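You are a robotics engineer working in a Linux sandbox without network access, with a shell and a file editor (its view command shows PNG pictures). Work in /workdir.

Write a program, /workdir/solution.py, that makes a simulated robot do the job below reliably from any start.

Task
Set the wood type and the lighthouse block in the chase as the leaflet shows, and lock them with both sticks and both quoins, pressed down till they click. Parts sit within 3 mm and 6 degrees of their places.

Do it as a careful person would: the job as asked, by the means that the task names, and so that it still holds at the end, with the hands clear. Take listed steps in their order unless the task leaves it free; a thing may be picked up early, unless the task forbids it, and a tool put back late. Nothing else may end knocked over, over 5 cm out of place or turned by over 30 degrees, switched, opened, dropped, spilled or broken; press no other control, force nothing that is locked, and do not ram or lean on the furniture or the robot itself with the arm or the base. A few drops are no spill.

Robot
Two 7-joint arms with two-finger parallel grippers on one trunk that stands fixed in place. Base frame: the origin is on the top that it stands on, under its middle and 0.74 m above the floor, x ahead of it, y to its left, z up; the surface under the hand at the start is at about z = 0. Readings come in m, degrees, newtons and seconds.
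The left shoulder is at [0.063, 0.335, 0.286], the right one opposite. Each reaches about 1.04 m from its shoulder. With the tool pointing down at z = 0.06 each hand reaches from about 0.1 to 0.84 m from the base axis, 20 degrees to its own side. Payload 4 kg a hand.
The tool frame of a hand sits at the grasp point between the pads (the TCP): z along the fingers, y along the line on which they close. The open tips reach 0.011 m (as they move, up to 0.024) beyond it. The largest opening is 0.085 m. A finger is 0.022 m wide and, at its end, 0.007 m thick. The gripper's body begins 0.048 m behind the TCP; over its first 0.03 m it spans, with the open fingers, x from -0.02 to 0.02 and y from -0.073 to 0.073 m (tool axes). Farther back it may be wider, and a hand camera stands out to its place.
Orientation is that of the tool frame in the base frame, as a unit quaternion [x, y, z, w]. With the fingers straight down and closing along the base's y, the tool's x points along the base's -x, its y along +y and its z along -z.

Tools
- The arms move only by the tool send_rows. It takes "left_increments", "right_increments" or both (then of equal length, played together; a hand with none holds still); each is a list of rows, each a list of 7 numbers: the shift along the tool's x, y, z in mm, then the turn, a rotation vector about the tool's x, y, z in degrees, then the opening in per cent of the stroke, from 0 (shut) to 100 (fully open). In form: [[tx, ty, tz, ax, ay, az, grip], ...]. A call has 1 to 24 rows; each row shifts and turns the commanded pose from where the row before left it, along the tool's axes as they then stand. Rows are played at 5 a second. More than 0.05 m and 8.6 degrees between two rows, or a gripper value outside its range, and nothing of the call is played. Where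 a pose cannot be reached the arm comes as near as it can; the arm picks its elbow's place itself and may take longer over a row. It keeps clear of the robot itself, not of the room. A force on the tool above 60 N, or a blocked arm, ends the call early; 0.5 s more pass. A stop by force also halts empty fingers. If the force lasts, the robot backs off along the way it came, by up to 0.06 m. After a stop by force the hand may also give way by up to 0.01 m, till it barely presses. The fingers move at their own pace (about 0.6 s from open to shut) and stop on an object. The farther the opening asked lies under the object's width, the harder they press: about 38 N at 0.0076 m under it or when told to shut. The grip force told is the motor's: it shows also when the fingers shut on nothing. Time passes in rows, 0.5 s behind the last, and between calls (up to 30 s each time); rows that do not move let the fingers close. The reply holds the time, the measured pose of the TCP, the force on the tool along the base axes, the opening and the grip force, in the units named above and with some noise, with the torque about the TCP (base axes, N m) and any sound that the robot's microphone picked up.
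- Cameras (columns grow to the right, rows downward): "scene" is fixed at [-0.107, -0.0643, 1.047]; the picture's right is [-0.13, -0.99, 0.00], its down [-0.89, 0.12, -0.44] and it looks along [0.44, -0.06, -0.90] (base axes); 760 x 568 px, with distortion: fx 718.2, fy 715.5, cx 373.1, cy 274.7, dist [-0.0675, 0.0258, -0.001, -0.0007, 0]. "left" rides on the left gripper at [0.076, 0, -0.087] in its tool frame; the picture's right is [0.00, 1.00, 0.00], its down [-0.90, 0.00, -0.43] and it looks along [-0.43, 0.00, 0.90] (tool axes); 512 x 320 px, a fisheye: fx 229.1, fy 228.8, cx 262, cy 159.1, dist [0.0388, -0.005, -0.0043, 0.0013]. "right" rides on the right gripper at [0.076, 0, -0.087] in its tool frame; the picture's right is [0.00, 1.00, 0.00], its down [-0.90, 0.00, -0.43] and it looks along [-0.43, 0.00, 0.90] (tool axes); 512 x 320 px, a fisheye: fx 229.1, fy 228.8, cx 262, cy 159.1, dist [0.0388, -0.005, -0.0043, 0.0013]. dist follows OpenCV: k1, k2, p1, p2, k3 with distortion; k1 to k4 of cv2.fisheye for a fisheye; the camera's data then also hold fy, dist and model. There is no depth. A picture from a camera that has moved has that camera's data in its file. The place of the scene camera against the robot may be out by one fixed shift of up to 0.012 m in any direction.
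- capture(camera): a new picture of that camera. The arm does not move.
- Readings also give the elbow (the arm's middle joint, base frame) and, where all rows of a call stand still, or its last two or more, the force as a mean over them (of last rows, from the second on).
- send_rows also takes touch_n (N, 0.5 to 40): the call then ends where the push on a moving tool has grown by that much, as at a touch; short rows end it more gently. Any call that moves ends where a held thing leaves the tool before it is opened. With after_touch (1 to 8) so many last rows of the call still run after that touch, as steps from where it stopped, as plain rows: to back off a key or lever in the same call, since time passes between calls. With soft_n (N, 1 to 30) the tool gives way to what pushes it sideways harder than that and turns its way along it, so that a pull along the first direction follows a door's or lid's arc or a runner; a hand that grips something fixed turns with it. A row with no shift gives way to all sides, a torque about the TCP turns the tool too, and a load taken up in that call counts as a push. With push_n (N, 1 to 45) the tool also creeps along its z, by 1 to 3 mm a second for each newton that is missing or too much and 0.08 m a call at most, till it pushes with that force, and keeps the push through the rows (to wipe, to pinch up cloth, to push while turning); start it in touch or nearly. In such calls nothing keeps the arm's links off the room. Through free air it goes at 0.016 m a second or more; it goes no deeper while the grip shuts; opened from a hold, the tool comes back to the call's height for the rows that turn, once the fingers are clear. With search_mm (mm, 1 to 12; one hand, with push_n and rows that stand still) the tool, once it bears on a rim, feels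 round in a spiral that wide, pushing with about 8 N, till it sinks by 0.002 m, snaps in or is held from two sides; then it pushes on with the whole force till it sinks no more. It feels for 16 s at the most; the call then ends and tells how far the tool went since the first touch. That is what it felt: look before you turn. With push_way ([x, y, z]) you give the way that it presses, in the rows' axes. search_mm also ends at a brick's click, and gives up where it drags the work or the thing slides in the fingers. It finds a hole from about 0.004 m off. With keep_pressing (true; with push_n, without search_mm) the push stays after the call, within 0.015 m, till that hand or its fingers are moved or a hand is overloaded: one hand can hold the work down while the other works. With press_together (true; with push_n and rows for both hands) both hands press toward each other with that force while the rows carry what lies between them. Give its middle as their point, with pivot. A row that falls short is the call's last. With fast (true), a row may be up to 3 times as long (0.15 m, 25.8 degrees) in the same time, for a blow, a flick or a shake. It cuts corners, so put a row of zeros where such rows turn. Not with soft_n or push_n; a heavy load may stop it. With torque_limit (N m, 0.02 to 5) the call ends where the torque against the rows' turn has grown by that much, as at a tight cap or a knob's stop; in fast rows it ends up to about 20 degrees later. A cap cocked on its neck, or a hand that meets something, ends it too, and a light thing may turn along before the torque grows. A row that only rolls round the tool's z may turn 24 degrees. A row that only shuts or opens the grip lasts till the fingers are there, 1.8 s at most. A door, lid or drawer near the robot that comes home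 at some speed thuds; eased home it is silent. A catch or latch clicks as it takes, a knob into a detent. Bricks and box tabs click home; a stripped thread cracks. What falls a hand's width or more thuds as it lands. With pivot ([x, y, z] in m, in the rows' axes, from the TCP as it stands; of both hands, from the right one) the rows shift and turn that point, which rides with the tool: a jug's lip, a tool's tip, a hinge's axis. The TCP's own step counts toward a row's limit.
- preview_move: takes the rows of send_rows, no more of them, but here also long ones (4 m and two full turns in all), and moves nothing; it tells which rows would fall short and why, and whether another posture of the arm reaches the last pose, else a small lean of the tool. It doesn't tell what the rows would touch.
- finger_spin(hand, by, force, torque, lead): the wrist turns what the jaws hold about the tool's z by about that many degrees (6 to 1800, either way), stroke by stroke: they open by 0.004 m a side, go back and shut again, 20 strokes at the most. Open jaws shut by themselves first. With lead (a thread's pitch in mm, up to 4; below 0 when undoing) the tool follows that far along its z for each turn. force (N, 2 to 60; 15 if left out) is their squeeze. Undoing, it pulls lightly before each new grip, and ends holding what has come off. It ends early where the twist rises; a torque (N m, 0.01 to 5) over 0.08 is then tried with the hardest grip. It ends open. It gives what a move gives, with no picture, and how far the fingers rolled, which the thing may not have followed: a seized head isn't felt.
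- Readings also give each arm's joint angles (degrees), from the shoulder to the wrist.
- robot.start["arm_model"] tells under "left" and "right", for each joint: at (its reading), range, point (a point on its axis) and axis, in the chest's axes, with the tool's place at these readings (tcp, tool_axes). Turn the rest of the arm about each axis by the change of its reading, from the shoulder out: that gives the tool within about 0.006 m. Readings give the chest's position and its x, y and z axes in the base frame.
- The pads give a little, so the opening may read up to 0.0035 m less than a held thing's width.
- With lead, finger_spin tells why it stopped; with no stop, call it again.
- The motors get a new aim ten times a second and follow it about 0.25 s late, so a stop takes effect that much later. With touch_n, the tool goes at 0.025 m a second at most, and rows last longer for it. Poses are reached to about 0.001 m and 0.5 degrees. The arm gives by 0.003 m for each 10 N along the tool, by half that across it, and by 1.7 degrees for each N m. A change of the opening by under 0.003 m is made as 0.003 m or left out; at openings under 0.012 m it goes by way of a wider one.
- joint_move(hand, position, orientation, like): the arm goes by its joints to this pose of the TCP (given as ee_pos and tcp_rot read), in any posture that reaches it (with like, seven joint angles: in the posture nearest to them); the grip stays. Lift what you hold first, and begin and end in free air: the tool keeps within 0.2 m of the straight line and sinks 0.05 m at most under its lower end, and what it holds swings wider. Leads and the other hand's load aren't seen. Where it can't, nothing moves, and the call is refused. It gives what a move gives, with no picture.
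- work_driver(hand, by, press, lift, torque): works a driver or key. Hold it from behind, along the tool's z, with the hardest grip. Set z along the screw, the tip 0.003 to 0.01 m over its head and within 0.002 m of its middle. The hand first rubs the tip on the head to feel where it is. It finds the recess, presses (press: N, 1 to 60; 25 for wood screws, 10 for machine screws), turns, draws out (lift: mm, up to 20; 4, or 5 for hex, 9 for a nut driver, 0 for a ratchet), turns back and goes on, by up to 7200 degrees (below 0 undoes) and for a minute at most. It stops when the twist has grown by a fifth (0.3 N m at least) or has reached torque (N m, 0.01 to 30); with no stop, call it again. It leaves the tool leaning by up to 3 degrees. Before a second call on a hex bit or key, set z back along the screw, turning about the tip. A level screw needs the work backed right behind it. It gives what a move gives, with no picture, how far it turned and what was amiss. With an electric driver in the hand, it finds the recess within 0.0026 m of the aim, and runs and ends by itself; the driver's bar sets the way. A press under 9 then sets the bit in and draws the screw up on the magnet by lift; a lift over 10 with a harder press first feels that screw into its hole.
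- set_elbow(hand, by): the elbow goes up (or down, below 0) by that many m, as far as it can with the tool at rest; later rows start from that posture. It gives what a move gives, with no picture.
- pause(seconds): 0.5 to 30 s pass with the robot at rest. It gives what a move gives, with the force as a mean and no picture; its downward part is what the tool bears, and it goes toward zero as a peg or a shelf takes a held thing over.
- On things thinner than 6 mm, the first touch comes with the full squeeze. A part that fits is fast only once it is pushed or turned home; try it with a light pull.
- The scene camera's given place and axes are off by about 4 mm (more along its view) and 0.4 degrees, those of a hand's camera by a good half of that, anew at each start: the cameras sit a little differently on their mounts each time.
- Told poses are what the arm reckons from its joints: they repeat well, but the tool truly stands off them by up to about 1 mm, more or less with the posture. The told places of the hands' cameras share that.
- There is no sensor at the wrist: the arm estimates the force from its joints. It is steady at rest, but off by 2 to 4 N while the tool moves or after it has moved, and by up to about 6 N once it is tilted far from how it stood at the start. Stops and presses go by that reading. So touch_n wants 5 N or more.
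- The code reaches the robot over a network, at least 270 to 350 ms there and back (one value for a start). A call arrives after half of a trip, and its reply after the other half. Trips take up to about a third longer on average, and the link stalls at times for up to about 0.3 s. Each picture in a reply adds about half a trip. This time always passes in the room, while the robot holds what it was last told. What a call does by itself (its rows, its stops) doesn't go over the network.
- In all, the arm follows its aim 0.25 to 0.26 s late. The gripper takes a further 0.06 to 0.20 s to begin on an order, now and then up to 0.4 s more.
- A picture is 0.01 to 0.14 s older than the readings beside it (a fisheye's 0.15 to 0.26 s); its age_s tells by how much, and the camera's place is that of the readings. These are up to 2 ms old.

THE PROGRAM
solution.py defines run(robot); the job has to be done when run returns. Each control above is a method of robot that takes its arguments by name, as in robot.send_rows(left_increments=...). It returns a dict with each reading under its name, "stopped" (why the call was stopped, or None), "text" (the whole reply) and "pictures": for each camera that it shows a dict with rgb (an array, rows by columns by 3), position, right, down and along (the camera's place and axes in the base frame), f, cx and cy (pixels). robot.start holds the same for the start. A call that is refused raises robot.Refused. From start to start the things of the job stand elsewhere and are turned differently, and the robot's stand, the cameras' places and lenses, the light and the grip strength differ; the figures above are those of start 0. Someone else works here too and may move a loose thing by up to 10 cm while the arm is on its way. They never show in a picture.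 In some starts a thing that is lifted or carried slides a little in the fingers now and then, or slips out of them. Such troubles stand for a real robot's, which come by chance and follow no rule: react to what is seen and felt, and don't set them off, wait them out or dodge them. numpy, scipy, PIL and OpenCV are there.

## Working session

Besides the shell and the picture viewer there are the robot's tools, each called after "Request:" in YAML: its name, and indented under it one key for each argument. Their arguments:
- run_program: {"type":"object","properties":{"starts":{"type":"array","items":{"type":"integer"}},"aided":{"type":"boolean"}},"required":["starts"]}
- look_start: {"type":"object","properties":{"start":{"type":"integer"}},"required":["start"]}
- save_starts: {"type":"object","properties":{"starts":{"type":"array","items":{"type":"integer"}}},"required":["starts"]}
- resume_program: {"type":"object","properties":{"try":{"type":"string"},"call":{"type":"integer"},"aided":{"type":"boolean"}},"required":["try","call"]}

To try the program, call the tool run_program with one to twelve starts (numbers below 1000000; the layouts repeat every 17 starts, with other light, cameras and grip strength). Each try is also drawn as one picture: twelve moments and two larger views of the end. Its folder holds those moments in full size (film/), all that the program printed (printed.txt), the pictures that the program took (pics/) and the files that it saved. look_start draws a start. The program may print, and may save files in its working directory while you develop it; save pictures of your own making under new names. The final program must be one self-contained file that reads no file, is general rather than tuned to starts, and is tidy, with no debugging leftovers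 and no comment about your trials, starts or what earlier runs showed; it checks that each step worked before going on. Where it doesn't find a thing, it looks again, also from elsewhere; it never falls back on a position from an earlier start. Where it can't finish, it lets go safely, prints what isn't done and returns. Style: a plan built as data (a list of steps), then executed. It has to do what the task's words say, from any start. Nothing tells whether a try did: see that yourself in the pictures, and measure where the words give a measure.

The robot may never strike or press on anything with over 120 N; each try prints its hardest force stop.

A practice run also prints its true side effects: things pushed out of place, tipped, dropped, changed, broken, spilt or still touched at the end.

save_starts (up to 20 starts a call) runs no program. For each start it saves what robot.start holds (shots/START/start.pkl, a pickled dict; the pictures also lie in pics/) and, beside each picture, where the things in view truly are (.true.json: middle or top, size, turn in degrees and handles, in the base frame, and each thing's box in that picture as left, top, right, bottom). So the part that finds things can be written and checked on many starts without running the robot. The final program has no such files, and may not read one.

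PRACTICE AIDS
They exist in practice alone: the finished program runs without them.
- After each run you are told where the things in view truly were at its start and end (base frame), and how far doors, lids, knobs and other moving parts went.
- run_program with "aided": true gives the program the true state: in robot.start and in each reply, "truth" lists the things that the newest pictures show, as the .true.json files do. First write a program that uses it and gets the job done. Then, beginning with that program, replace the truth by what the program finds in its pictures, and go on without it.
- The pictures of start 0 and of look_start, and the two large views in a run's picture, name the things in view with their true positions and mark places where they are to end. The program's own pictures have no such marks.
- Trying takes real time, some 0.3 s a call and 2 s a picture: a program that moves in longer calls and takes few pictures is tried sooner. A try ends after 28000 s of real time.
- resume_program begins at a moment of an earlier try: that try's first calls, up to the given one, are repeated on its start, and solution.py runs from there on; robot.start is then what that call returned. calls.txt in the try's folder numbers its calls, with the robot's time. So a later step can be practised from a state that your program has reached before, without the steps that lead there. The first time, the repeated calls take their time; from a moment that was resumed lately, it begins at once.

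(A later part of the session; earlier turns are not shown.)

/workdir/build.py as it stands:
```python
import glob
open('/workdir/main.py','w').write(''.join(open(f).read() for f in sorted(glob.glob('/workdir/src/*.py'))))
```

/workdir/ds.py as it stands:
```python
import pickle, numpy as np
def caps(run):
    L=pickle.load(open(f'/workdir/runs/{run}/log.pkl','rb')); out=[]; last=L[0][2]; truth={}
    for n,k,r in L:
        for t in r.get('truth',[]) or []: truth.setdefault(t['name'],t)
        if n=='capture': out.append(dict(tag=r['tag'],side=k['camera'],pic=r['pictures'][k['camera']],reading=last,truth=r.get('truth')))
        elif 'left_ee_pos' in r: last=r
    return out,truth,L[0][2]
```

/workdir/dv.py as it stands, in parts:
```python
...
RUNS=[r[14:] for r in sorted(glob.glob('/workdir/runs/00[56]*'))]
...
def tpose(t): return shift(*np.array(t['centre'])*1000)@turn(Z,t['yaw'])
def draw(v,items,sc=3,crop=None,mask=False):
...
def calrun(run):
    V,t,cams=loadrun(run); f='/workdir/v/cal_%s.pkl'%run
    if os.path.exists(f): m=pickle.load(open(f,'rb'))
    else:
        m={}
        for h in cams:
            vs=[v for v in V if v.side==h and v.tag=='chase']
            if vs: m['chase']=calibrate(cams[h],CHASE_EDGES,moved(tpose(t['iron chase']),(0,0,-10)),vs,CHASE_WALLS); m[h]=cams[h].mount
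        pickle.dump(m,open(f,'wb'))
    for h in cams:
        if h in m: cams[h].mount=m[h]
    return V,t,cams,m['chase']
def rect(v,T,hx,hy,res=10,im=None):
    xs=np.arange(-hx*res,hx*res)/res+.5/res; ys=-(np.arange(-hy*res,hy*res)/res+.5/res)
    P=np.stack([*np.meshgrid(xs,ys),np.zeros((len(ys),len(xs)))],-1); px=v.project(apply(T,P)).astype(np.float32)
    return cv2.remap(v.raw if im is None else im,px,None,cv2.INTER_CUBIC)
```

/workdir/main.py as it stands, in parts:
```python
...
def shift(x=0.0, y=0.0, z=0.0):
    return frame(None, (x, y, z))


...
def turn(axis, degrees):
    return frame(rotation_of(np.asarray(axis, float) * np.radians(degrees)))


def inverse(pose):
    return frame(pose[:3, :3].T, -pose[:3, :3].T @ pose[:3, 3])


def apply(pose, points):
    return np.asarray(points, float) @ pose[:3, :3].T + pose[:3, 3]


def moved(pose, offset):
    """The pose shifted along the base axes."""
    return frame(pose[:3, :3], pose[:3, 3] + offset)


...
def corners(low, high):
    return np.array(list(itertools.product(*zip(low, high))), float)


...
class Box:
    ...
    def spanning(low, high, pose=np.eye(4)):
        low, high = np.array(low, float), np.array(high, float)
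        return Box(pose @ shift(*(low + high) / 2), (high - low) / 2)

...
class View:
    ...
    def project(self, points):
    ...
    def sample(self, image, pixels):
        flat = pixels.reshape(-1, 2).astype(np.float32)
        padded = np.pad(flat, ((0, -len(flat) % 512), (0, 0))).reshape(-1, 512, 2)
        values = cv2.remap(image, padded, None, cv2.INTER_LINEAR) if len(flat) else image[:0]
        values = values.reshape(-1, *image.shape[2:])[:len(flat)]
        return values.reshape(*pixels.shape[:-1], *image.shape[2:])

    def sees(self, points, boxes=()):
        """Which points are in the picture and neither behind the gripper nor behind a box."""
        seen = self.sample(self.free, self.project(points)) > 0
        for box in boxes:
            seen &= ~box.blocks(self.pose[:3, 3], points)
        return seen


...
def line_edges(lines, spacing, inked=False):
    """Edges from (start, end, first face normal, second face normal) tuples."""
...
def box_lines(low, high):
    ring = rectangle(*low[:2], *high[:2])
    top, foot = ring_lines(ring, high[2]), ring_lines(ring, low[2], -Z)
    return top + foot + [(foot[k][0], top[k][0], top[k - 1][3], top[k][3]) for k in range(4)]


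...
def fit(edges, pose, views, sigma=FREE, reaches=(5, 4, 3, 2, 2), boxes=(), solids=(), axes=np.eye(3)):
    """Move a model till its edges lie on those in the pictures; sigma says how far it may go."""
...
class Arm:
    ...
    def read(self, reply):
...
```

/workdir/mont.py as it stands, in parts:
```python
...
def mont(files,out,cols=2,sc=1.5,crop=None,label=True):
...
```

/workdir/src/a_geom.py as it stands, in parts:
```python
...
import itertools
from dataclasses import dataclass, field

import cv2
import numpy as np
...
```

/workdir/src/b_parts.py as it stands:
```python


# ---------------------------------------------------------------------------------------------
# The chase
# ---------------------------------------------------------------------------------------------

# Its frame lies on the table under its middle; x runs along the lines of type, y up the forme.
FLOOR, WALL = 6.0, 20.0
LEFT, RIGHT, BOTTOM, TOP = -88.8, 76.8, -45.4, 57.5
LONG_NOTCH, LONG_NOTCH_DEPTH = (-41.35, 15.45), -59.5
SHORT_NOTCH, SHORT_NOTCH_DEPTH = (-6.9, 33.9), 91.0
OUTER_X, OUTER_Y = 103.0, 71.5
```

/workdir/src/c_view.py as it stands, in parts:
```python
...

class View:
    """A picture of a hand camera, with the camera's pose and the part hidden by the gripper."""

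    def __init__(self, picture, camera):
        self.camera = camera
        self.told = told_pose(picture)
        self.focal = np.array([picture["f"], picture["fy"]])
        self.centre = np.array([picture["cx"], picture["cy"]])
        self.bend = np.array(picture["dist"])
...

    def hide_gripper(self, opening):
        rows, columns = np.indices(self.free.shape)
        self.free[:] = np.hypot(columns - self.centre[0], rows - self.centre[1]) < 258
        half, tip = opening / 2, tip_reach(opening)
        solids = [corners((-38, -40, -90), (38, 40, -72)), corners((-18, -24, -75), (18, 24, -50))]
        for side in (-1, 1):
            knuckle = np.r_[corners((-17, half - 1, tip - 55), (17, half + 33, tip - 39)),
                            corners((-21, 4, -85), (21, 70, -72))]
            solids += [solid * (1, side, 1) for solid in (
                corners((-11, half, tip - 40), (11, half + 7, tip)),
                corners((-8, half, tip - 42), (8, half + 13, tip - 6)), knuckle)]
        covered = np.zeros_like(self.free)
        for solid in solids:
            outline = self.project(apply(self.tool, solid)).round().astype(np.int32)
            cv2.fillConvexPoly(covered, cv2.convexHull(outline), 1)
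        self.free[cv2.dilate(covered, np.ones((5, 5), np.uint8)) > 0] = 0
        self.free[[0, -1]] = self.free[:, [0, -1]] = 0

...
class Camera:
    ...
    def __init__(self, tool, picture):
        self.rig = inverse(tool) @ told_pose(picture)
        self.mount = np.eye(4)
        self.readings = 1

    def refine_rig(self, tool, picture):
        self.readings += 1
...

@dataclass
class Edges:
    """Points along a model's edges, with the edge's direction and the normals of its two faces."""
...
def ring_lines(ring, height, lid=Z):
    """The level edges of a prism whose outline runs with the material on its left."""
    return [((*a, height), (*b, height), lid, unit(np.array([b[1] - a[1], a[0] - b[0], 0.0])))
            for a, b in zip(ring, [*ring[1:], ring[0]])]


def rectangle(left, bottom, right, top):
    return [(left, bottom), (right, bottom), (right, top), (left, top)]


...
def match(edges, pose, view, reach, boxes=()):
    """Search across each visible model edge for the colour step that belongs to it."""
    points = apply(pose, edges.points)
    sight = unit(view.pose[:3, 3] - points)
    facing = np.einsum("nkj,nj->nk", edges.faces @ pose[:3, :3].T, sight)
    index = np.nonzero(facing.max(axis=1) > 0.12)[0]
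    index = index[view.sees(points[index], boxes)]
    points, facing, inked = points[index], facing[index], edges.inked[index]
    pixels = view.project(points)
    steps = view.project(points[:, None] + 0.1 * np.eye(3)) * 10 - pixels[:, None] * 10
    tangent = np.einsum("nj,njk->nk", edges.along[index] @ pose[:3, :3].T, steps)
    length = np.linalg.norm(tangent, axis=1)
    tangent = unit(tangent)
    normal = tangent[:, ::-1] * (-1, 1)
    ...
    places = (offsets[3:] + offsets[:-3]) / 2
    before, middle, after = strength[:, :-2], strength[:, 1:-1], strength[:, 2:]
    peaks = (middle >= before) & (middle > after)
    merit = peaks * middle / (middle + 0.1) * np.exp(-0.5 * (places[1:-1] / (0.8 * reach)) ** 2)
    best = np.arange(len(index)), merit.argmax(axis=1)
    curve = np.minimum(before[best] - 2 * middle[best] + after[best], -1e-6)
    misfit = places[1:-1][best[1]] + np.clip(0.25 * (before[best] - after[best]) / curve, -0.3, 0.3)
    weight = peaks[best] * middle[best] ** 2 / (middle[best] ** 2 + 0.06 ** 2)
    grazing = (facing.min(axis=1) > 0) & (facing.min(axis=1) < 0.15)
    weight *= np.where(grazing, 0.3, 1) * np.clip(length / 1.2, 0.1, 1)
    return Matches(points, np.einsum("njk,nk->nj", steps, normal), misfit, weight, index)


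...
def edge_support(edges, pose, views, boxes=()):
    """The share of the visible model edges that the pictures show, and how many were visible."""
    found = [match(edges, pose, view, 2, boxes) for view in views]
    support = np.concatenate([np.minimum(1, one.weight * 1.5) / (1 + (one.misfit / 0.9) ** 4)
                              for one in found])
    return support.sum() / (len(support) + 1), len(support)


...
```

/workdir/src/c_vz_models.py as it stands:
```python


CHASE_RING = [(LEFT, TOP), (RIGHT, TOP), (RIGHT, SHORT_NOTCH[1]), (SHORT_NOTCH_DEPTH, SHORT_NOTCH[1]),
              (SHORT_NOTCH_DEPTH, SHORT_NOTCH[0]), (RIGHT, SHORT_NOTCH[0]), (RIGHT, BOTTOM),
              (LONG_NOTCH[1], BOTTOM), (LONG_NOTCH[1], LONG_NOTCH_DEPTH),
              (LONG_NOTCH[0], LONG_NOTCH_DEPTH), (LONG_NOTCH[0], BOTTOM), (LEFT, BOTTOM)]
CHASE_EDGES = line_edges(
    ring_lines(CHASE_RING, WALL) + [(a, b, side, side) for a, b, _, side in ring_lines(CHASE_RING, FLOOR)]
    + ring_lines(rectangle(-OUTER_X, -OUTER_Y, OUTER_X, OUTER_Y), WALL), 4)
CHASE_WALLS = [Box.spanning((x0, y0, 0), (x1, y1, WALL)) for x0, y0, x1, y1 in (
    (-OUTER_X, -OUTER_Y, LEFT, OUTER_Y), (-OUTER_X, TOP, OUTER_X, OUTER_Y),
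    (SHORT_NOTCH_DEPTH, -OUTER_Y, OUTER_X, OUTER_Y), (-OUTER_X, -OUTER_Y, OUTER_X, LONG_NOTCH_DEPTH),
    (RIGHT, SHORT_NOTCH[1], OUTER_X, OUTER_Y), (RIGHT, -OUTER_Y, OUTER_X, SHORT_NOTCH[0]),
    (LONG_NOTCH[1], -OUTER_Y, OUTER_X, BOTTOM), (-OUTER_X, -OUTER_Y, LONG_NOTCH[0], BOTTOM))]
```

View /workdir/v/a.png

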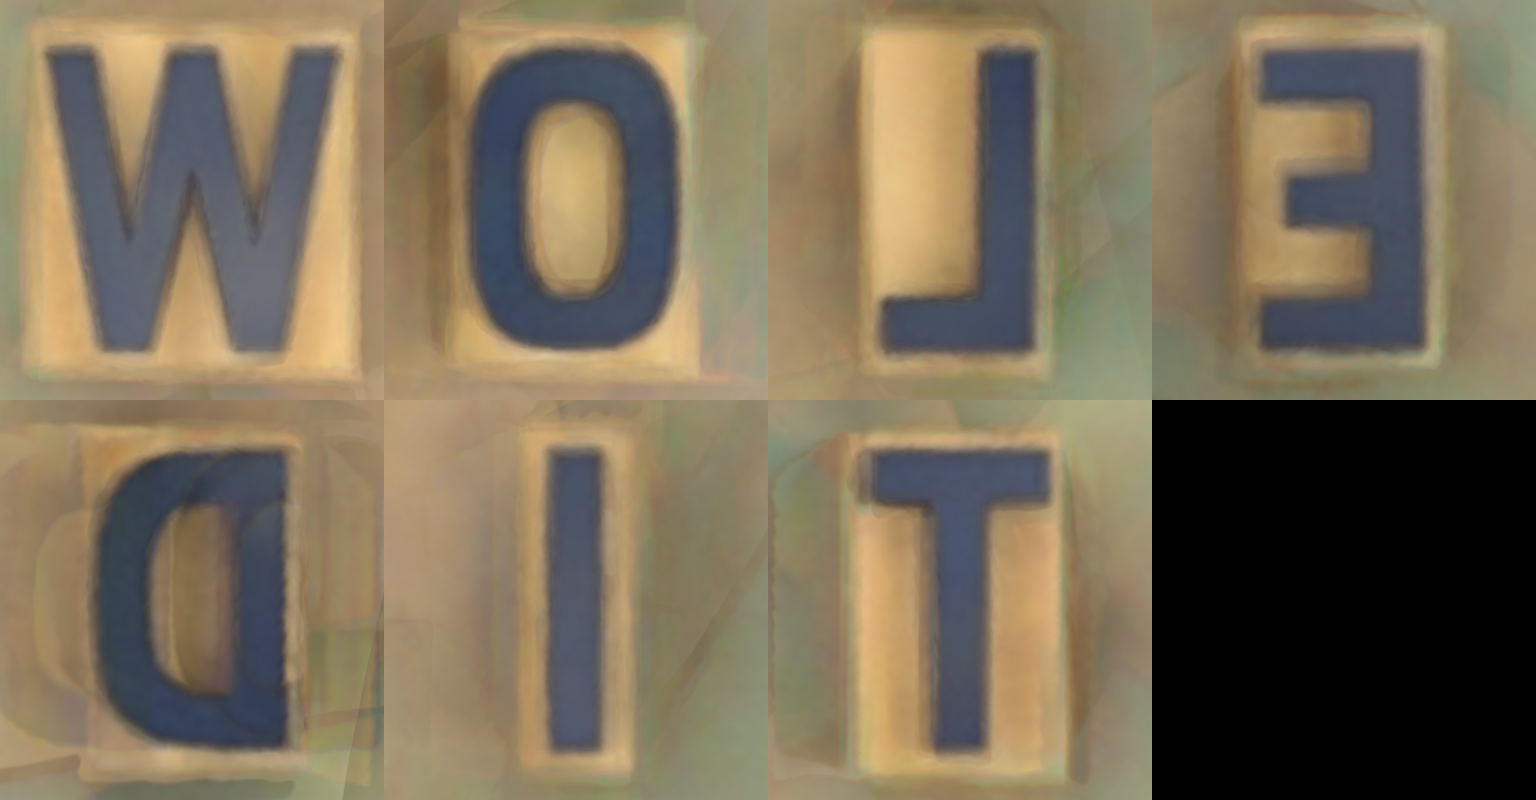

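```bash
cd /workdir && cat > t1.py <<'EOF'
from dv import *; import mont
n='lighthouse block'; acc=[]; qs=[]
for run in RUNS:
    V,t,cams,Tc=calrun(run)
    vs=[v for v in V if v.tag==n and n in v.truth]
    if not vs: continue
    q=vs[0].truth[n]
    if not q['tilt']:
        e=line_edges(box_lines((-28,-44,-11.5),(28,44,9.5)),2.5)
        T=moved(tpose(q),(0,0,-.5))
        T=fit(e,T,vs,(.7,.7,.3,.02,.02,.7),(2,2,2))
        for v in vs: acc.append(rect(v,T@shift(z=11.5),32,48,10).astype(float))
    for m in('long quoin','short quoin'):
        for v in [v for v in V if v.tag==m and m in v.truth][:1]: qs.append(draw(v,[],2.4,(np.array(v.truth[m]['centre'])*1000,50)))
a=np.median(acc,0).astype(np.uint8)[...,::-1]
mont.mont(qs[:16],'v/b.png',4,1); b=cv2.imread('v/b.png')
cv2.imwrite('v/a.png',np.hstack([a,cv2.resize(b,(960,960))]))
print(len(acc))
EOF
python t1.py
```

```text
18
```

View /workdir/v/a.png

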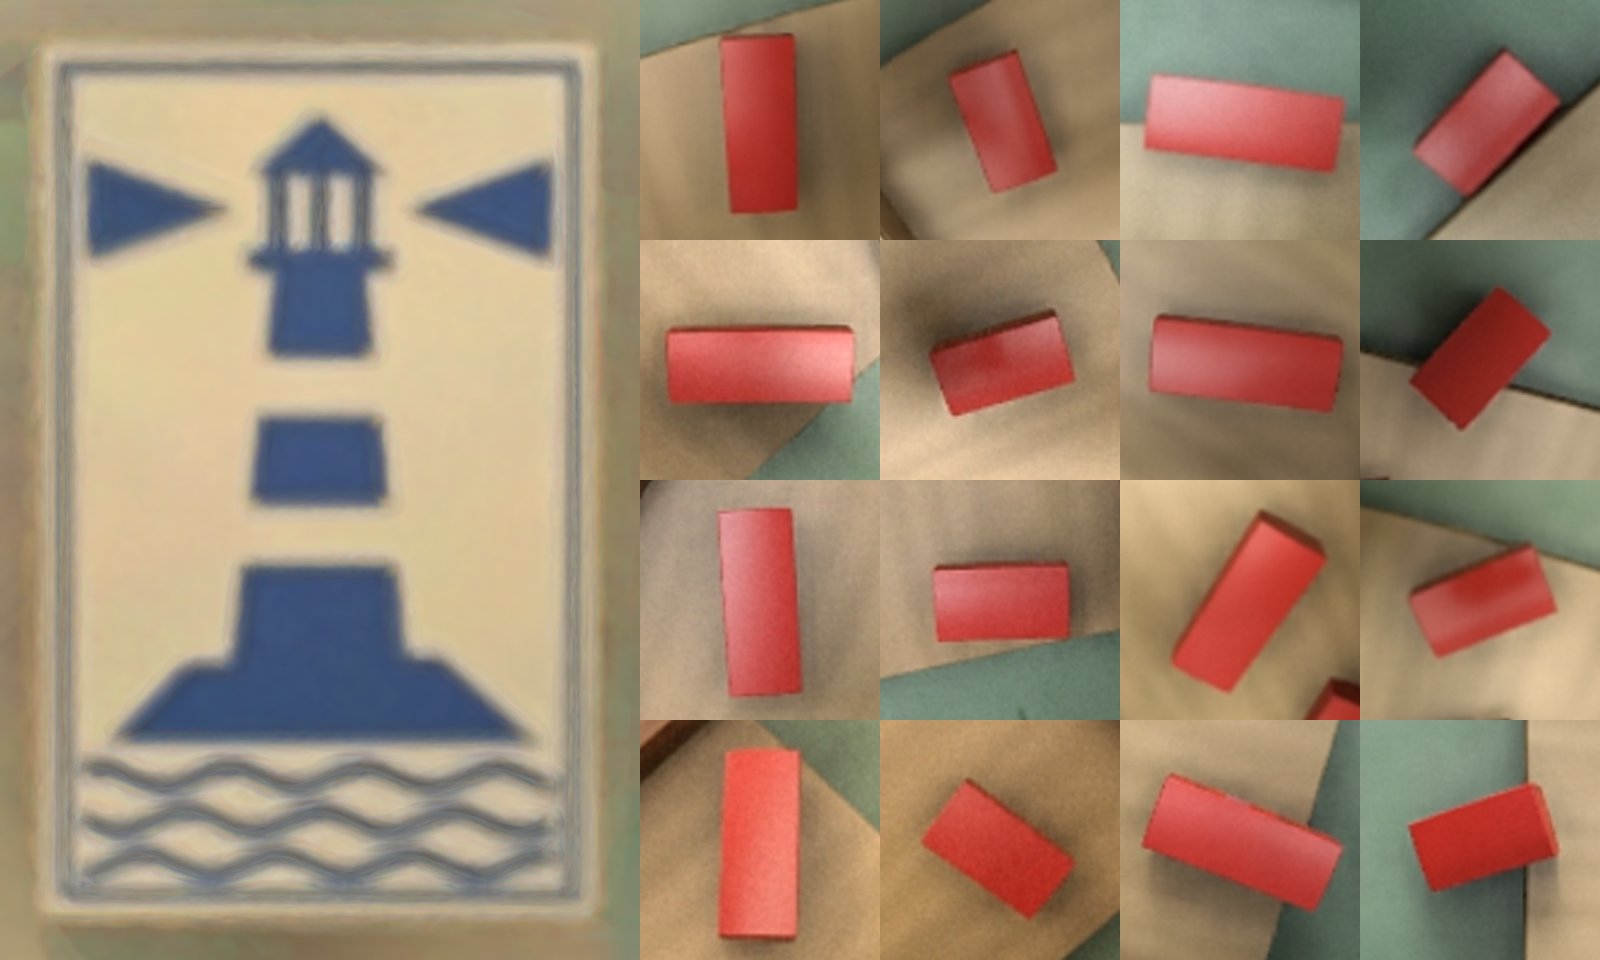

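```bash
cd /workdir && python - <<'EOF'
# move the edge helpers in front of the models
s=open('src/c_view.py').read()
a=s.index('@dataclass\nclass Edges'); b=s.index('@dataclass\nclass Matches')
edges=s[a:b]
open('src/c_view.py','w').write(s[:a]+s[b:])
chase=open('src/c_vz_models.py').read()
import os; os.remove('src/c_vz_models.py')
head=open('src/b_parts.py').read()
open('src/b_parts.py','w').write('''

# ---------------------------------------------------------------------------------------------
# Models of the chase and the parts
# ---------------------------------------------------------------------------------------------

'''+edges+head[head.index('# Its frame'):].replace('# Its frame','# The chase\'s frame')+chase.lstrip('\n').join(['\n',''])+'''

def arc(x, y, across, along, start, end):
    """Points on a slightly squared ellipse, as the bowls of the letters are cut."""
    angles = np.radians(np.linspace(start, end, 1 + int(abs(end - start) / 15)))
    rays = np.c_[np.cos(angles), np.sin(angles)]
    return [tuple(point) for point in np.sign(rays) * np.abs(rays) ** 0.72 * (across, along) + (x, y)]


def mirrored(half):
    """A whole outline from its right half, given from the bottom up."""
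    return [*half, *((-x, y) for x, y in reversed(half) if x)]


@dataclass(eq=False)
class Kind:
    """A part: its size, body colour, place in the chase and the inked figure on its face."""
    name: str
    size: tuple
    colour: str
    place: np.ndarray
    figure: list = field(default_factory=list)
    relief: float = 0.0
    two_way: bool = False

    def __post_init__(self):
        self.size = np.array(self.size, float)
        self.half = self.size / 2
        self.corners = corners(-self.half, self.half)
        self.body = Box.spanning(-self.half, self.half - self.relief * Z)
        self.edges = line_edges(box_lines(-self.half, self.half - self.relief * Z), 3.5)
        for ring in self.figure:
            self.edges += line_edges([(a, b, Z, Z) for a, b, _, _ in ring_lines(ring, self.half[2])], 3, True)
        axes = (X, Y, Z) if not self.figure else (Z,) if self.two_way else ()
        self.symmetries = [np.eye(4), *(turn(axis, 180) for axis in axes)]

    def box(self, pose):
        return Box(pose, self.half)


def letter(name, width, left, row, figure, two_way=False):
    place = shift(LEFT + left + width / 2, TOP - 22.2 - 44.1 * row, FLOOR + 11.5)
    return Kind("letter " + name, (width, 44, 23), "wood", place, figure, 3.0, two_way)


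LETTER_W = letter("W", 41, 0, 0, [mirrored(
    [(0, 3.5), (5.5, -19), (11.2, -19), (18.2, 19), (12.2, 19), (7.9, -5.4), (3, 19)])])
LETTER_O = letter("O", 30, 41, 0, [arc(0, 0, 13, 19.2, 0, 345), arc(0, 0, 6.3, 12.5, 345, 0)], True)
LETTER_L = letter("L", 23, 71, 0, [[(-9.6, -19), (9.3, -19), (9.3, 19), (2.7, 19), (2.7, -12.4), (-9.6, -12.4)]])
LETTER_E = letter("E", 25, 0, 1, [[
    (-10.2, -19), (10, -19), (10, 19), (-10.2, 19), (-10.2, 12.4), (3.3, 12.4), (3.3, 3.2), (-7, 3.2),
    (-7, -3.2), (3.3, -3.2), (3.3, -12.4), (-10.2, -12.4)]])
LETTER_D = letter("D", 28, 25, 1, [[(11.9, -19), (11.9, 19), *arc(3, 0, 15, 19, 90, 270)],
                                   [(5.4, 12.4), (5.4, -12.4), *arc(3, 0, 8.4, 12.4, 270, 90)]])
LETTER_I = letter("I", 14.5, 53, 1, [rectangle(-3.3, -19, 3.3, 19)], True)
LETTER_T = letter("T", 26.5, 67.5, 1, [mirrored([(3.3, -19), (3.3, 12.4), (11, 12.4), (11, 19)])])
LIGHTHOUSE = Kind("lighthouse block", (56, 88, 23), "wood", shift(LEFT + 122.4, TOP - 44.2, FLOOR + 11.5), [
    mirrored([(20.8, -26.2), (12.3, -18), (8.7, -17.8), (7.8, -8.5)]), mirrored([(6.9, -2.4), (6.1, 6.5)]),
    mirrored([(5.2, 12.3), (4.5, 21), (7.3, 21), (7.3, 23)]), mirrored([(6.6, 30.5), (0, 36.5)]),
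    [(-23.2, 22), (-9, 27.1), (-23.2, 32)], [(23.2, 32), (9, 27.1), (23.2, 22)]])
LONG_STICK = Kind("long stick", (165, 14, 19), "brown", shift((LEFT + RIGHT) / 2, BOTTOM + 7.1, FLOOR + 9.5))
SHORT_STICK = Kind("short stick", (88, 14, 19), "brown", shift(RIGHT - 7.1, TOP - 44.3, FLOOR + 9.5) @ turn(Z, 90))
LONG_QUOIN = Kind("long quoin", (56, 14, 22), "red", shift(np.mean(LONG_NOTCH), BOTTOM - 7, FLOOR + 11))
SHORT_QUOIN = Kind("short quoin", (40, 14, 22), "red",
                   shift(RIGHT + 7, np.mean(SHORT_NOTCH), FLOOR + 11) @ turn(Z, 90))
LETTERS = [LETTER_W, LETTER_O, LETTER_L, LETTER_E, LETTER_D, LETTER_I, LETTER_T]
PARTS = [*LETTERS, LIGHTHOUSE, LONG_STICK, SHORT_STICK, LONG_QUOIN, SHORT_QUOIN]
''')
EOF
python build.py
cat >> dv.py <<'EOF'
TN={k:(k.name.lower()+' block' if k in LETTERS else k.name) for k in PARTS}
def tp(k,q):
    T=tpose(q)
    return T@turn(Z,90) if k is SHORT_QUOIN else T
EOF
cat > t1.py <<'EOF'
from dv import *; import mont
acc={k:[] for k in PARTS}; res={k:[] for k in PARTS}; dz={k:[] for k in PARTS}
for run in RUNS:
    V,t,cams,Tc=calrun(run)
    for k in PARTS[:10]:
        n=TN[k]; vs=[v for v in V if v.tag==n and n in v.truth]
        if not vs: continue
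        q=vs[0].truth[n]
        if q['tilt']: continue
        T0=tp(k,q); T0[2,3]=q['foot_top_z'][0]*1000+k.half[2]
        T=fit(k.edges,T0,vs,(2,2,.02,.02,.02,2),(3,2,2))
        if edge_support(k.edges,T,vs)[0]<.5: continue
        dz[k].append(np.r_[(inverse(T0)@T)[:2,3],fit(k.edges,T,vs,(2,2,3,.02,.02,2),(2,2))[2,3]-T[2,3]])
        for v in vs:
            if k.figure: acc[k].append(rect(v,T@shift(z=11.5),24,25,8).astype(float))
            f=match(k.edges,T,v,3); e=k.edges
            for i,s,m,w in zip(f.index,f.slopes@T[:3,:3],f.misfit,f.weight):
                p=e.points[i]
                if w>.5 and not e.inked[i] and abs(e.along[i][2])<.5 and p[2]>0:
                    ax=int(abs(e.along[i][0])>.5); sg=np.sign(p[ax])
                    r=np.zeros(3); r[ax]=s[ax]*sg; r[2]=s[2]; res[k].append((*r,m))
for k in PARTS[:10]:
    A=np.array(res[k]); x=np.zeros(3)
    for it in range(5): w=1/(1+((A[:,3]-A[:,:3]@x)/.5)**2); x=np.linalg.lstsq(A[:,:3]*w[:,None],A[:,3]*w,rcond=None)[0]
    print(k.name,len(dz[k]),'offs',np.median(dz[k],0),'half dx,dy,dz',x)
ims=[]
for k in LETTERS:
    im=np.median(acc[k],0).astype(np.uint8)[...,::-1].copy()
    for r in k.figure+[rectangle(-k.half[0],-22,k.half[0],22)]: cv2.polylines(im,[((np.array(r)*(8,-8)+(191.5,199.5))*16).astype(np.int32)],True,(0,255,0),1,cv2.LINE_AA,4)
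    ims.append(im)
mont.mont(ims,'v/a.png',4,1)
EOF
python t1.py
```

```text
letter W 7 offs [ 0.56  0.13 -0.28] half dx,dy,dz [-0.01 -0.08 -0.04]
letter O 9 offs [ 0.14  0.06 -0.13] half dx,dy,dz [-0.04 -0.1   0.06]
letter L 10 offs [-0.08 -0.47 -0.43] half dx,dy,dz [-0.07 -0.04 -0.1 ]
letter E 6 offs [ 0.58  0.35 -0.43] half dx,dy,dz [-0.11 -0.14 -0.04]
letter D 5 offs [ 0.08  0.63 -0.18] half dx,dy,dz [ 0.01 -0.05 -0.25]
letter I 9 offs [ 0.17  0.01 -0.13] half dx,dy,dz [-0.06 -0.05 -0.  ]
letter T 6 offs [ 0.37 -0.61 -0.7 ] half dx,dy,dz [-0.06 -0.04 -0.37]
lighthouse block 9 offs [-0.09 -0.02  0.66] half dx,dy,dz [-0.27 -0.33  0.72]
long stick 6 offs [-0.09 -0.11  0.27] half dx,dy,dz [-0.22 -0.21  0.36]
short stick 5 offs [0.07 0.12 0.2 ] half dx,dy,dz [-0.1  -0.22  0.07]
```

View /workdir/v/a.png

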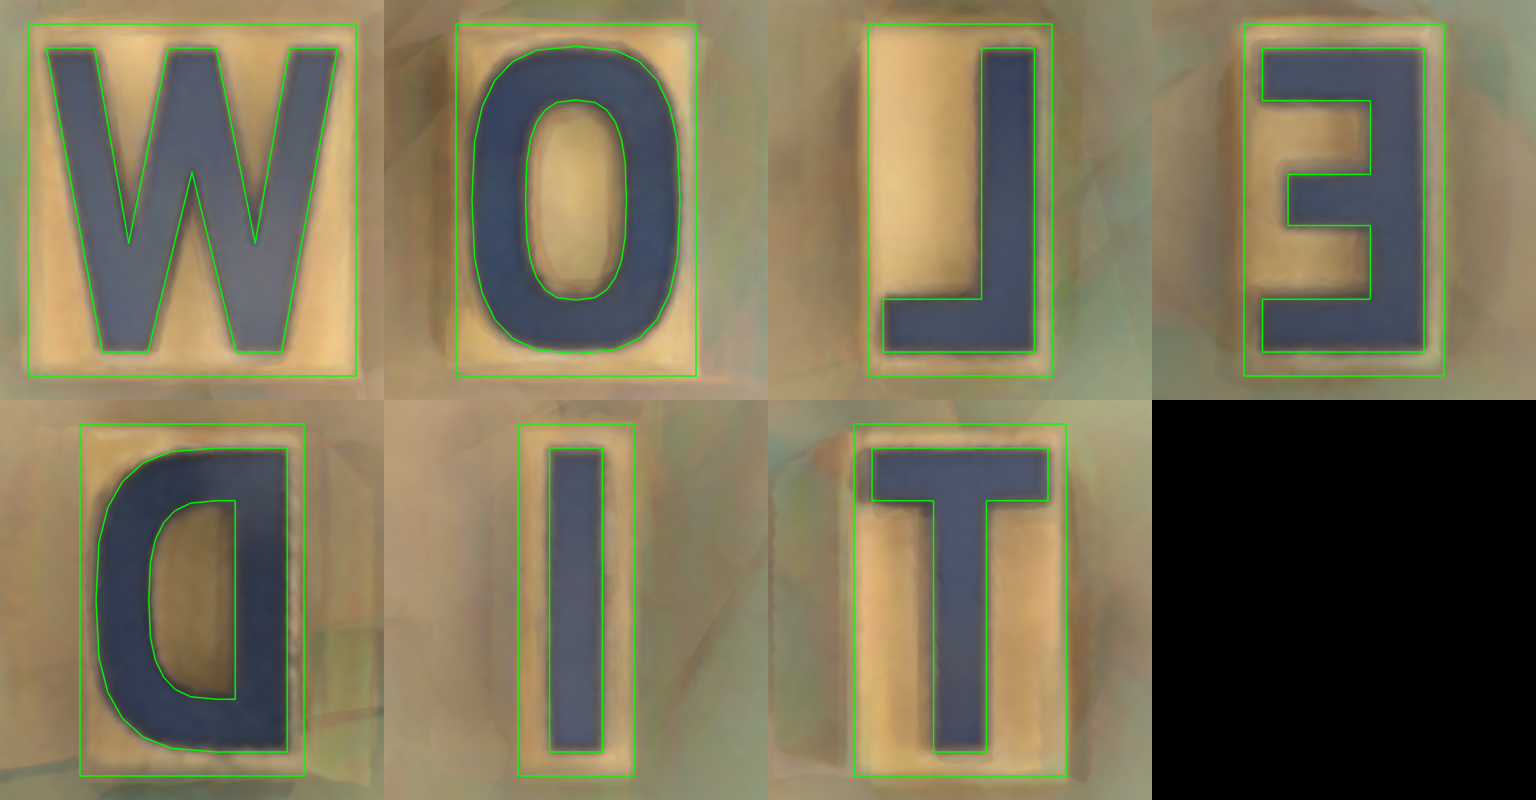

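```bash
cd /workdir && cat > t1.py <<'EOF'
from dv import *; import mont
S={c:[] for c in('table','board','wood','ink','brown','red','cream','chase','yellow','shirt')}
def tablecol(vs):
    p=np.concatenate([v.rgb[v.free>0][::7] for v in vs]); g=(p[:,1]>p[:,0]*1.06)&(p[:,1]>p[:,2]*1.0)&(p[:,1]>50)
    c=p[g]/p[g][:,1:2]; return np.median(c,0)
for run in RUNS:
    V,t,cams,Tc=calrun(run)
    for h in cams:
        vs=[v for v in V if v.side==h]; tc=tablecol([v for v in vs if v.tag=='survey']); 
        print(run,h,tc,np.std([tablecol([v]) for v in vs if v.tag in('survey','chase')],0))
        gain=np.array([.78,1,.84])/tc
        def add(c,v,P):
            P=P[v.sees(P)]
            if len(P): S[c].append(v.sample(v.rgb,v.project(P))*gain)
        rs=np.random.rand(150,3)*2-1
        for v in vs:
            for k in PARTS:
                q=v.truth.get(TN[k])
                if not q or q['tilt'] not in(0,90) or (q['tilt'] and k.colour!='red'): continue
                T=tp(k,q)
                if k.colour=='red': add('red',v,apply(T,rs[:40]*(5,5,0)+(0,0,7)))
                elif k.colour=='brown': add('brown',v,apply(T,rs[:40]*(k.half[0]-4,4,0)+(0,0,9.5)))
                elif k is LETTER_L: add('wood',v,apply(T,rs[:60]*(4,12,0)+(-6,5,8.5))); add('ink',v,apply(T,rs[:30]*(1,15,0)+(6,0,11.5)))
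                elif k is LETTER_T: add('ink',v,apply(T,rs[:30]*(1,15,0)+(0,0,11.5)))
                elif k is LIGHTHOUSE: add('cream',v,apply(T,rs[:30]*(4,12,0)+(16,0,11.5)))
            for b in('type board','furniture board'):
                if b in t:
                    P=apply(tpose(t[b]),rs*(100,115,0)+(0,0,4)); C=np.array([q['centre'] for q in list(t.values())+list(v.truth.values()) if 'block' in q['name'] or 'stick' in q['name'] or 'quoin' in q['name']])*1000
                    add('board',v,P[np.linalg.norm(P[:,None]-C,axis=2).min(1)>50][:20])
            add('table',v,np.c_[rs[:20,0]*20+140,rs[:20,1]*60-130,rs[:20,2]*0])
            add('chase',v,apply(Tc,rs[:20]*(95,3,0)+(0,65,20)))
            if v.tag=='survey':
                for c,n in(('yellow','yellow cloth'),('shirt','blue t-shirt')):
                    if n in t: add(c,v,np.array(t[n]['centre'])*1000+rs[:30]*(20,20,0))
im=np.zeros((900,1500,3),np.uint8)
col=dict(table=(0,200,0),board=(255,255,255),wood=(0,200,255),ink=(255,80,0),brown=(0,90,170),red=(0,0,255),cream=(200,0,200),chase=(120,120,120),yellow=(0,255,255),shirt=(255,255,0))
for g in np.arange(-.4,.61,.1): cv2.line(im,(int(600+g*1500),0),(int(600+g*1500),900),(50,50,50)); cv2.line(im,(0,int(450-g*3000)),(1500,int(450-g*3000)),(50,50,50)); cv2.putText(im,'%.1f'%g,(int(600+g*1500),890),0,.5,(255,255,255)); cv2.putText(im,'%.1f'%g,(0,int(450-g*3000)),0,.5,(255,255,255))
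for c in S:
    p=np.concatenate(S[c]); p=p[np.random.permutation(len(p))[:2500]]; s=p.sum(1)+15
    a=(p[:,0]-p[:,2])/s; b=(p[:,1]-(p[:,0]+p[:,2])/2)/s
    for x,y in zip(a,b): cv2.circle(im,(int(600+x*1500),int(450-y*3000)),1,col[c],-1)
cv2.imwrite('v/a.png',im)
EOF
python t1.py
```

```text
005_start0 left [0.88 1.   0.84] [0.01 0.   0.01]
005_start0 right [0.88 1.   0.83] [0.01 0.   0.01]
005_start5 left [0.82 1.   0.86] [0.01 0.   0.01]
005_start5 right [0.86 1.   0.83] [0.   0.   0.01]
005_start7 left [0.84 1.   0.86] [0.01 0.   0.01]
005_start7 right [0.82 1.   0.88] [0.   0.   0.01]
006_start18 left [0.84 1.   0.88] [0. 0. 0.]
006_start18 right [0.88 1.   0.85] [0. 0. 0.]
006_start20 left [0.84 1.   0.89] [0.01 0.   0.01]
006_start20 right [0.85 1.   0.86] [0.   0.   0.01]
006_start21 left [0.82 1.   0.89] [0.01 0.   0.01]
006_start21 right [0.86 1.   0.88] [0.01 0.   0.01]
006_start26 left [0.88 1.   0.8 ] [0. 0. 0.]
006_start26 right [0.87 1.   0.82] [0.01 0.   0.01]
006_start29 left [0.89 1.   0.8 ] [0.01 0.   0.01]
006_start29 right [0.92 1.   0.74] [0. 0. 0.]
006_start32 left [0.84 1.   0.86] [0.01 0.   0.01]
006_start32 right [0.85 1.   0.86] [0.01 0.   0.01]
006_start33 left [0.86 1.   0.88] [0.01 0.   0.01]
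006_start33 right [0.89 1.   0.81] [0.01 0.   0.01]
```

View /workdir/v/a.png

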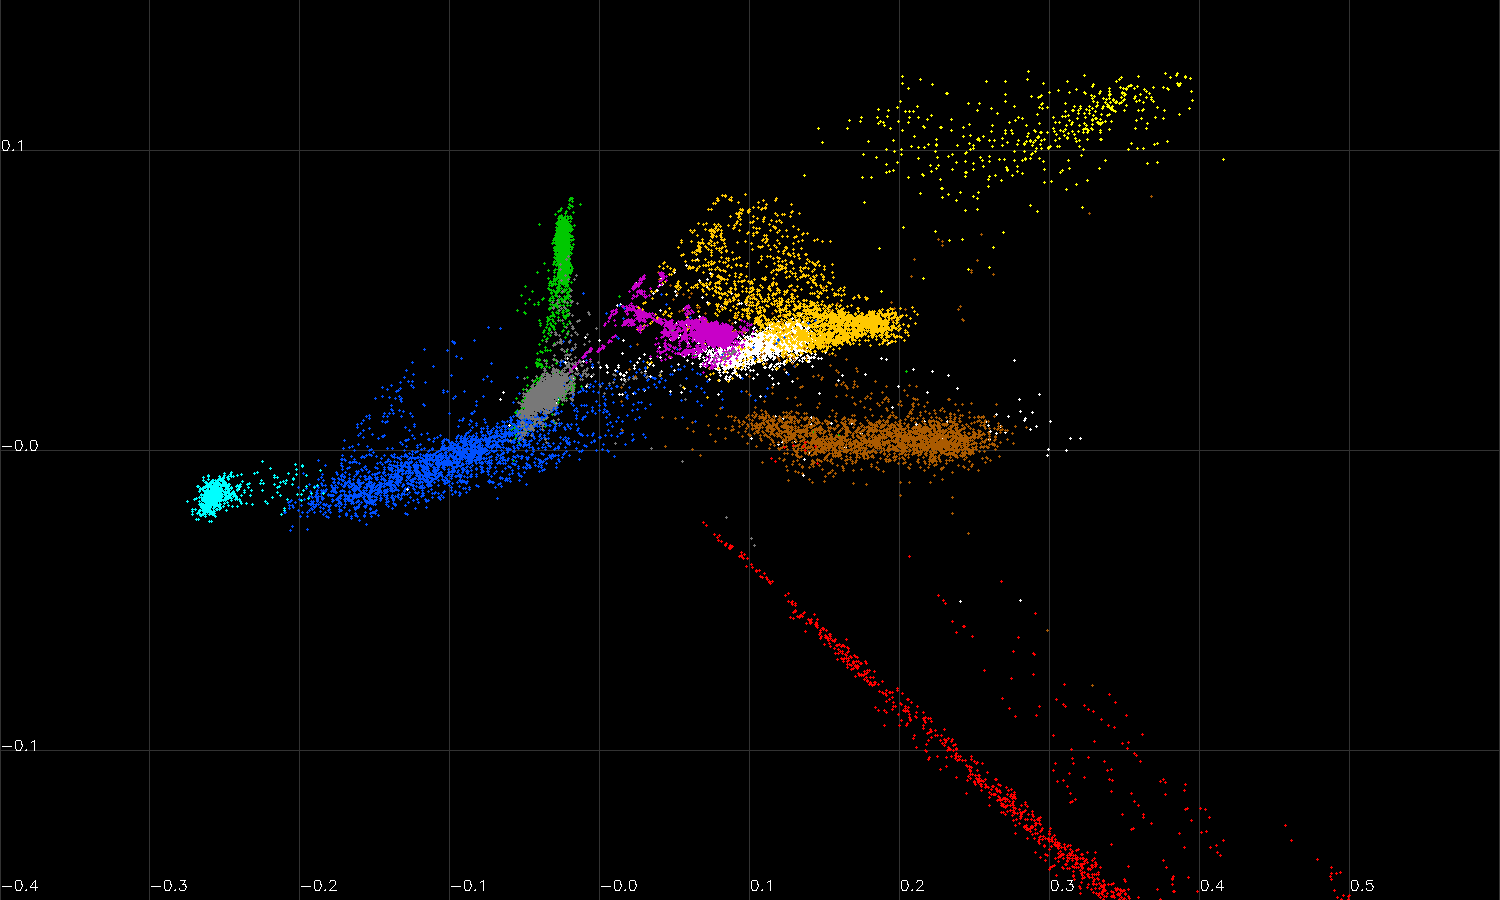

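```bash
cd /workdir && python - <<'EOF'
s=open('src/c_view.py').read()
s=s.replace('''    def hide_gripper(self, opening):''','''    @cached_property
    def colours(self):
        """For each pixel, how well it fits each colour class, and how sharp an edge lies on it."""
        red, green, blue = np.moveaxis(self.rgb * self.camera.gain, 2, 0)
        total = red + green + blue + 15
        warm, verdant = (red - blue) / total, (green - (red + blue) / 2) / total
        hue = verdant / np.maximum(warm, 0.03)
        yellow = ramp(verdant, 0.05, 0.07) * ramp(warm, 0.16, 0.2)
        slope = np.hypot(*(cv2.Sobel(self.rgb, -1, k, 1 - k) for k in (0, 1))) / 8
        maps = {
            "wood": ramp(warm, 0.035, 0.07) * ramp(hue, 0.0, 0.07) * (1 - yellow),
            "brown": ramp(warm, 0.06, 0.1) * ramp(hue, 0.06, 0.0) * ramp(hue, -0.27, -0.18),
            "red": ramp(warm, 0.04, 0.08) * ramp(hue, -0.18, -0.27),
            "ink": ramp(warm, 0.07, 0.025) * ramp(verdant, 0.025, 0.01),
            "clutter": np.maximum(yellow, ramp(warm, -0.06, -0.1)),
            "edge": np.minimum(1, np.linalg.norm(slope, axis=2) / total * 25)}
        return {name: values.astype(np.float32) for name, values in maps.items()}

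    def hide_gripper(self, opening):''')
s=s.replace('''class View:''','''TABLE_COLOUR = np.array([0.85, 1.0, 0.85])


def ramp(values, zero, one):
    return np.clip((values - zero) / (one - zero), 0, 1)


class View:''')
s=s.replace('''        self.readings = 1

''','''        self.gain = np.ones(3)
        self.readings = 1

    def balance(self, views):
        """Take the colour cast out, going by the green table."""
        pixels = np.concatenate([view.rgb[view.free > 0][::7] for view in views]) + 1
        red, _, blue = (pixels / pixels[:, 1:2]).T
        table = (red + blue < 1.82) & (np.abs(red - blue) < 0.28) & (pixels[:, 1] > 50)
        self.gain = TABLE_COLOUR / (np.median(red[table]), 1, np.median(blue[table]))

''')
s=s.replace('''    index = np.nonzero(facing.max(axis=1) > 0.12)[0]''','''    index = np.nonzero(np.where(edges.inked, facing.min(axis=1), facing.max(axis=1)) > 0.12)[0]''')
s=s.replace('''    grazing = (facing.min(axis=1) > 0) & (facing.min(axis=1) < 0.15)''','''    grazing = (facing.min(axis=1) > 0) & (facing.min(axis=1) < 0.15) & ~inked''')
open('src/c_view.py','w').write(s)
s=open('src/a_geom.py').read()
s=s.replace('from dataclasses import dataclass, field\n','from dataclasses import dataclass, field\nfrom functools import cached_property\n')
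open('src/a_geom.py','w').write(s)
s=open('dv.py').read()
s=s.replace("        if h in m: cams[h].mount=m[h]\n","        if h in m: cams[h].mount=m[h]\n        cams[h].balance([v for v in V if v.side==h and v.tag=='survey'])\n")
open('dv.py','w').write(s)
EOF
python build.py; cat >> dv.py <<'EOF'
def cmap(v):
    c=v.colours; im=sum(c[n][...,None]*np.array(k) for n,k in dict(wood=(0,170,220),brown=(0,60,120),red=(0,0,255),ink=(255,160,160),clutter=(0,0,0)).items())
    im=im*(1-c['clutter'][...,None])+c['clutter'][...,None]*np.array((200,0,0)); return (np.clip(im,0,255)*(.3+.7*v.free[...,None])).astype(np.uint8)
EOF
cat > t1.py <<'EOF'
from dv import *; import mont
ims=[]
for run,i in(('006_start29',8),('005_start0',1),('006_start33',9)):
    V,t,cams,Tc=calrun(run); v=[v for v in V if v.tag=='survey'][i]
    ims+=[v.raw[...,::-1],cmap(v),cv2.cvtColor((v.colours['edge']*255).astype(np.uint8),8)]
mont.mont(ims,'v/a.png',3,1)
EOF
python t1.py
```

```text
(no output)
```

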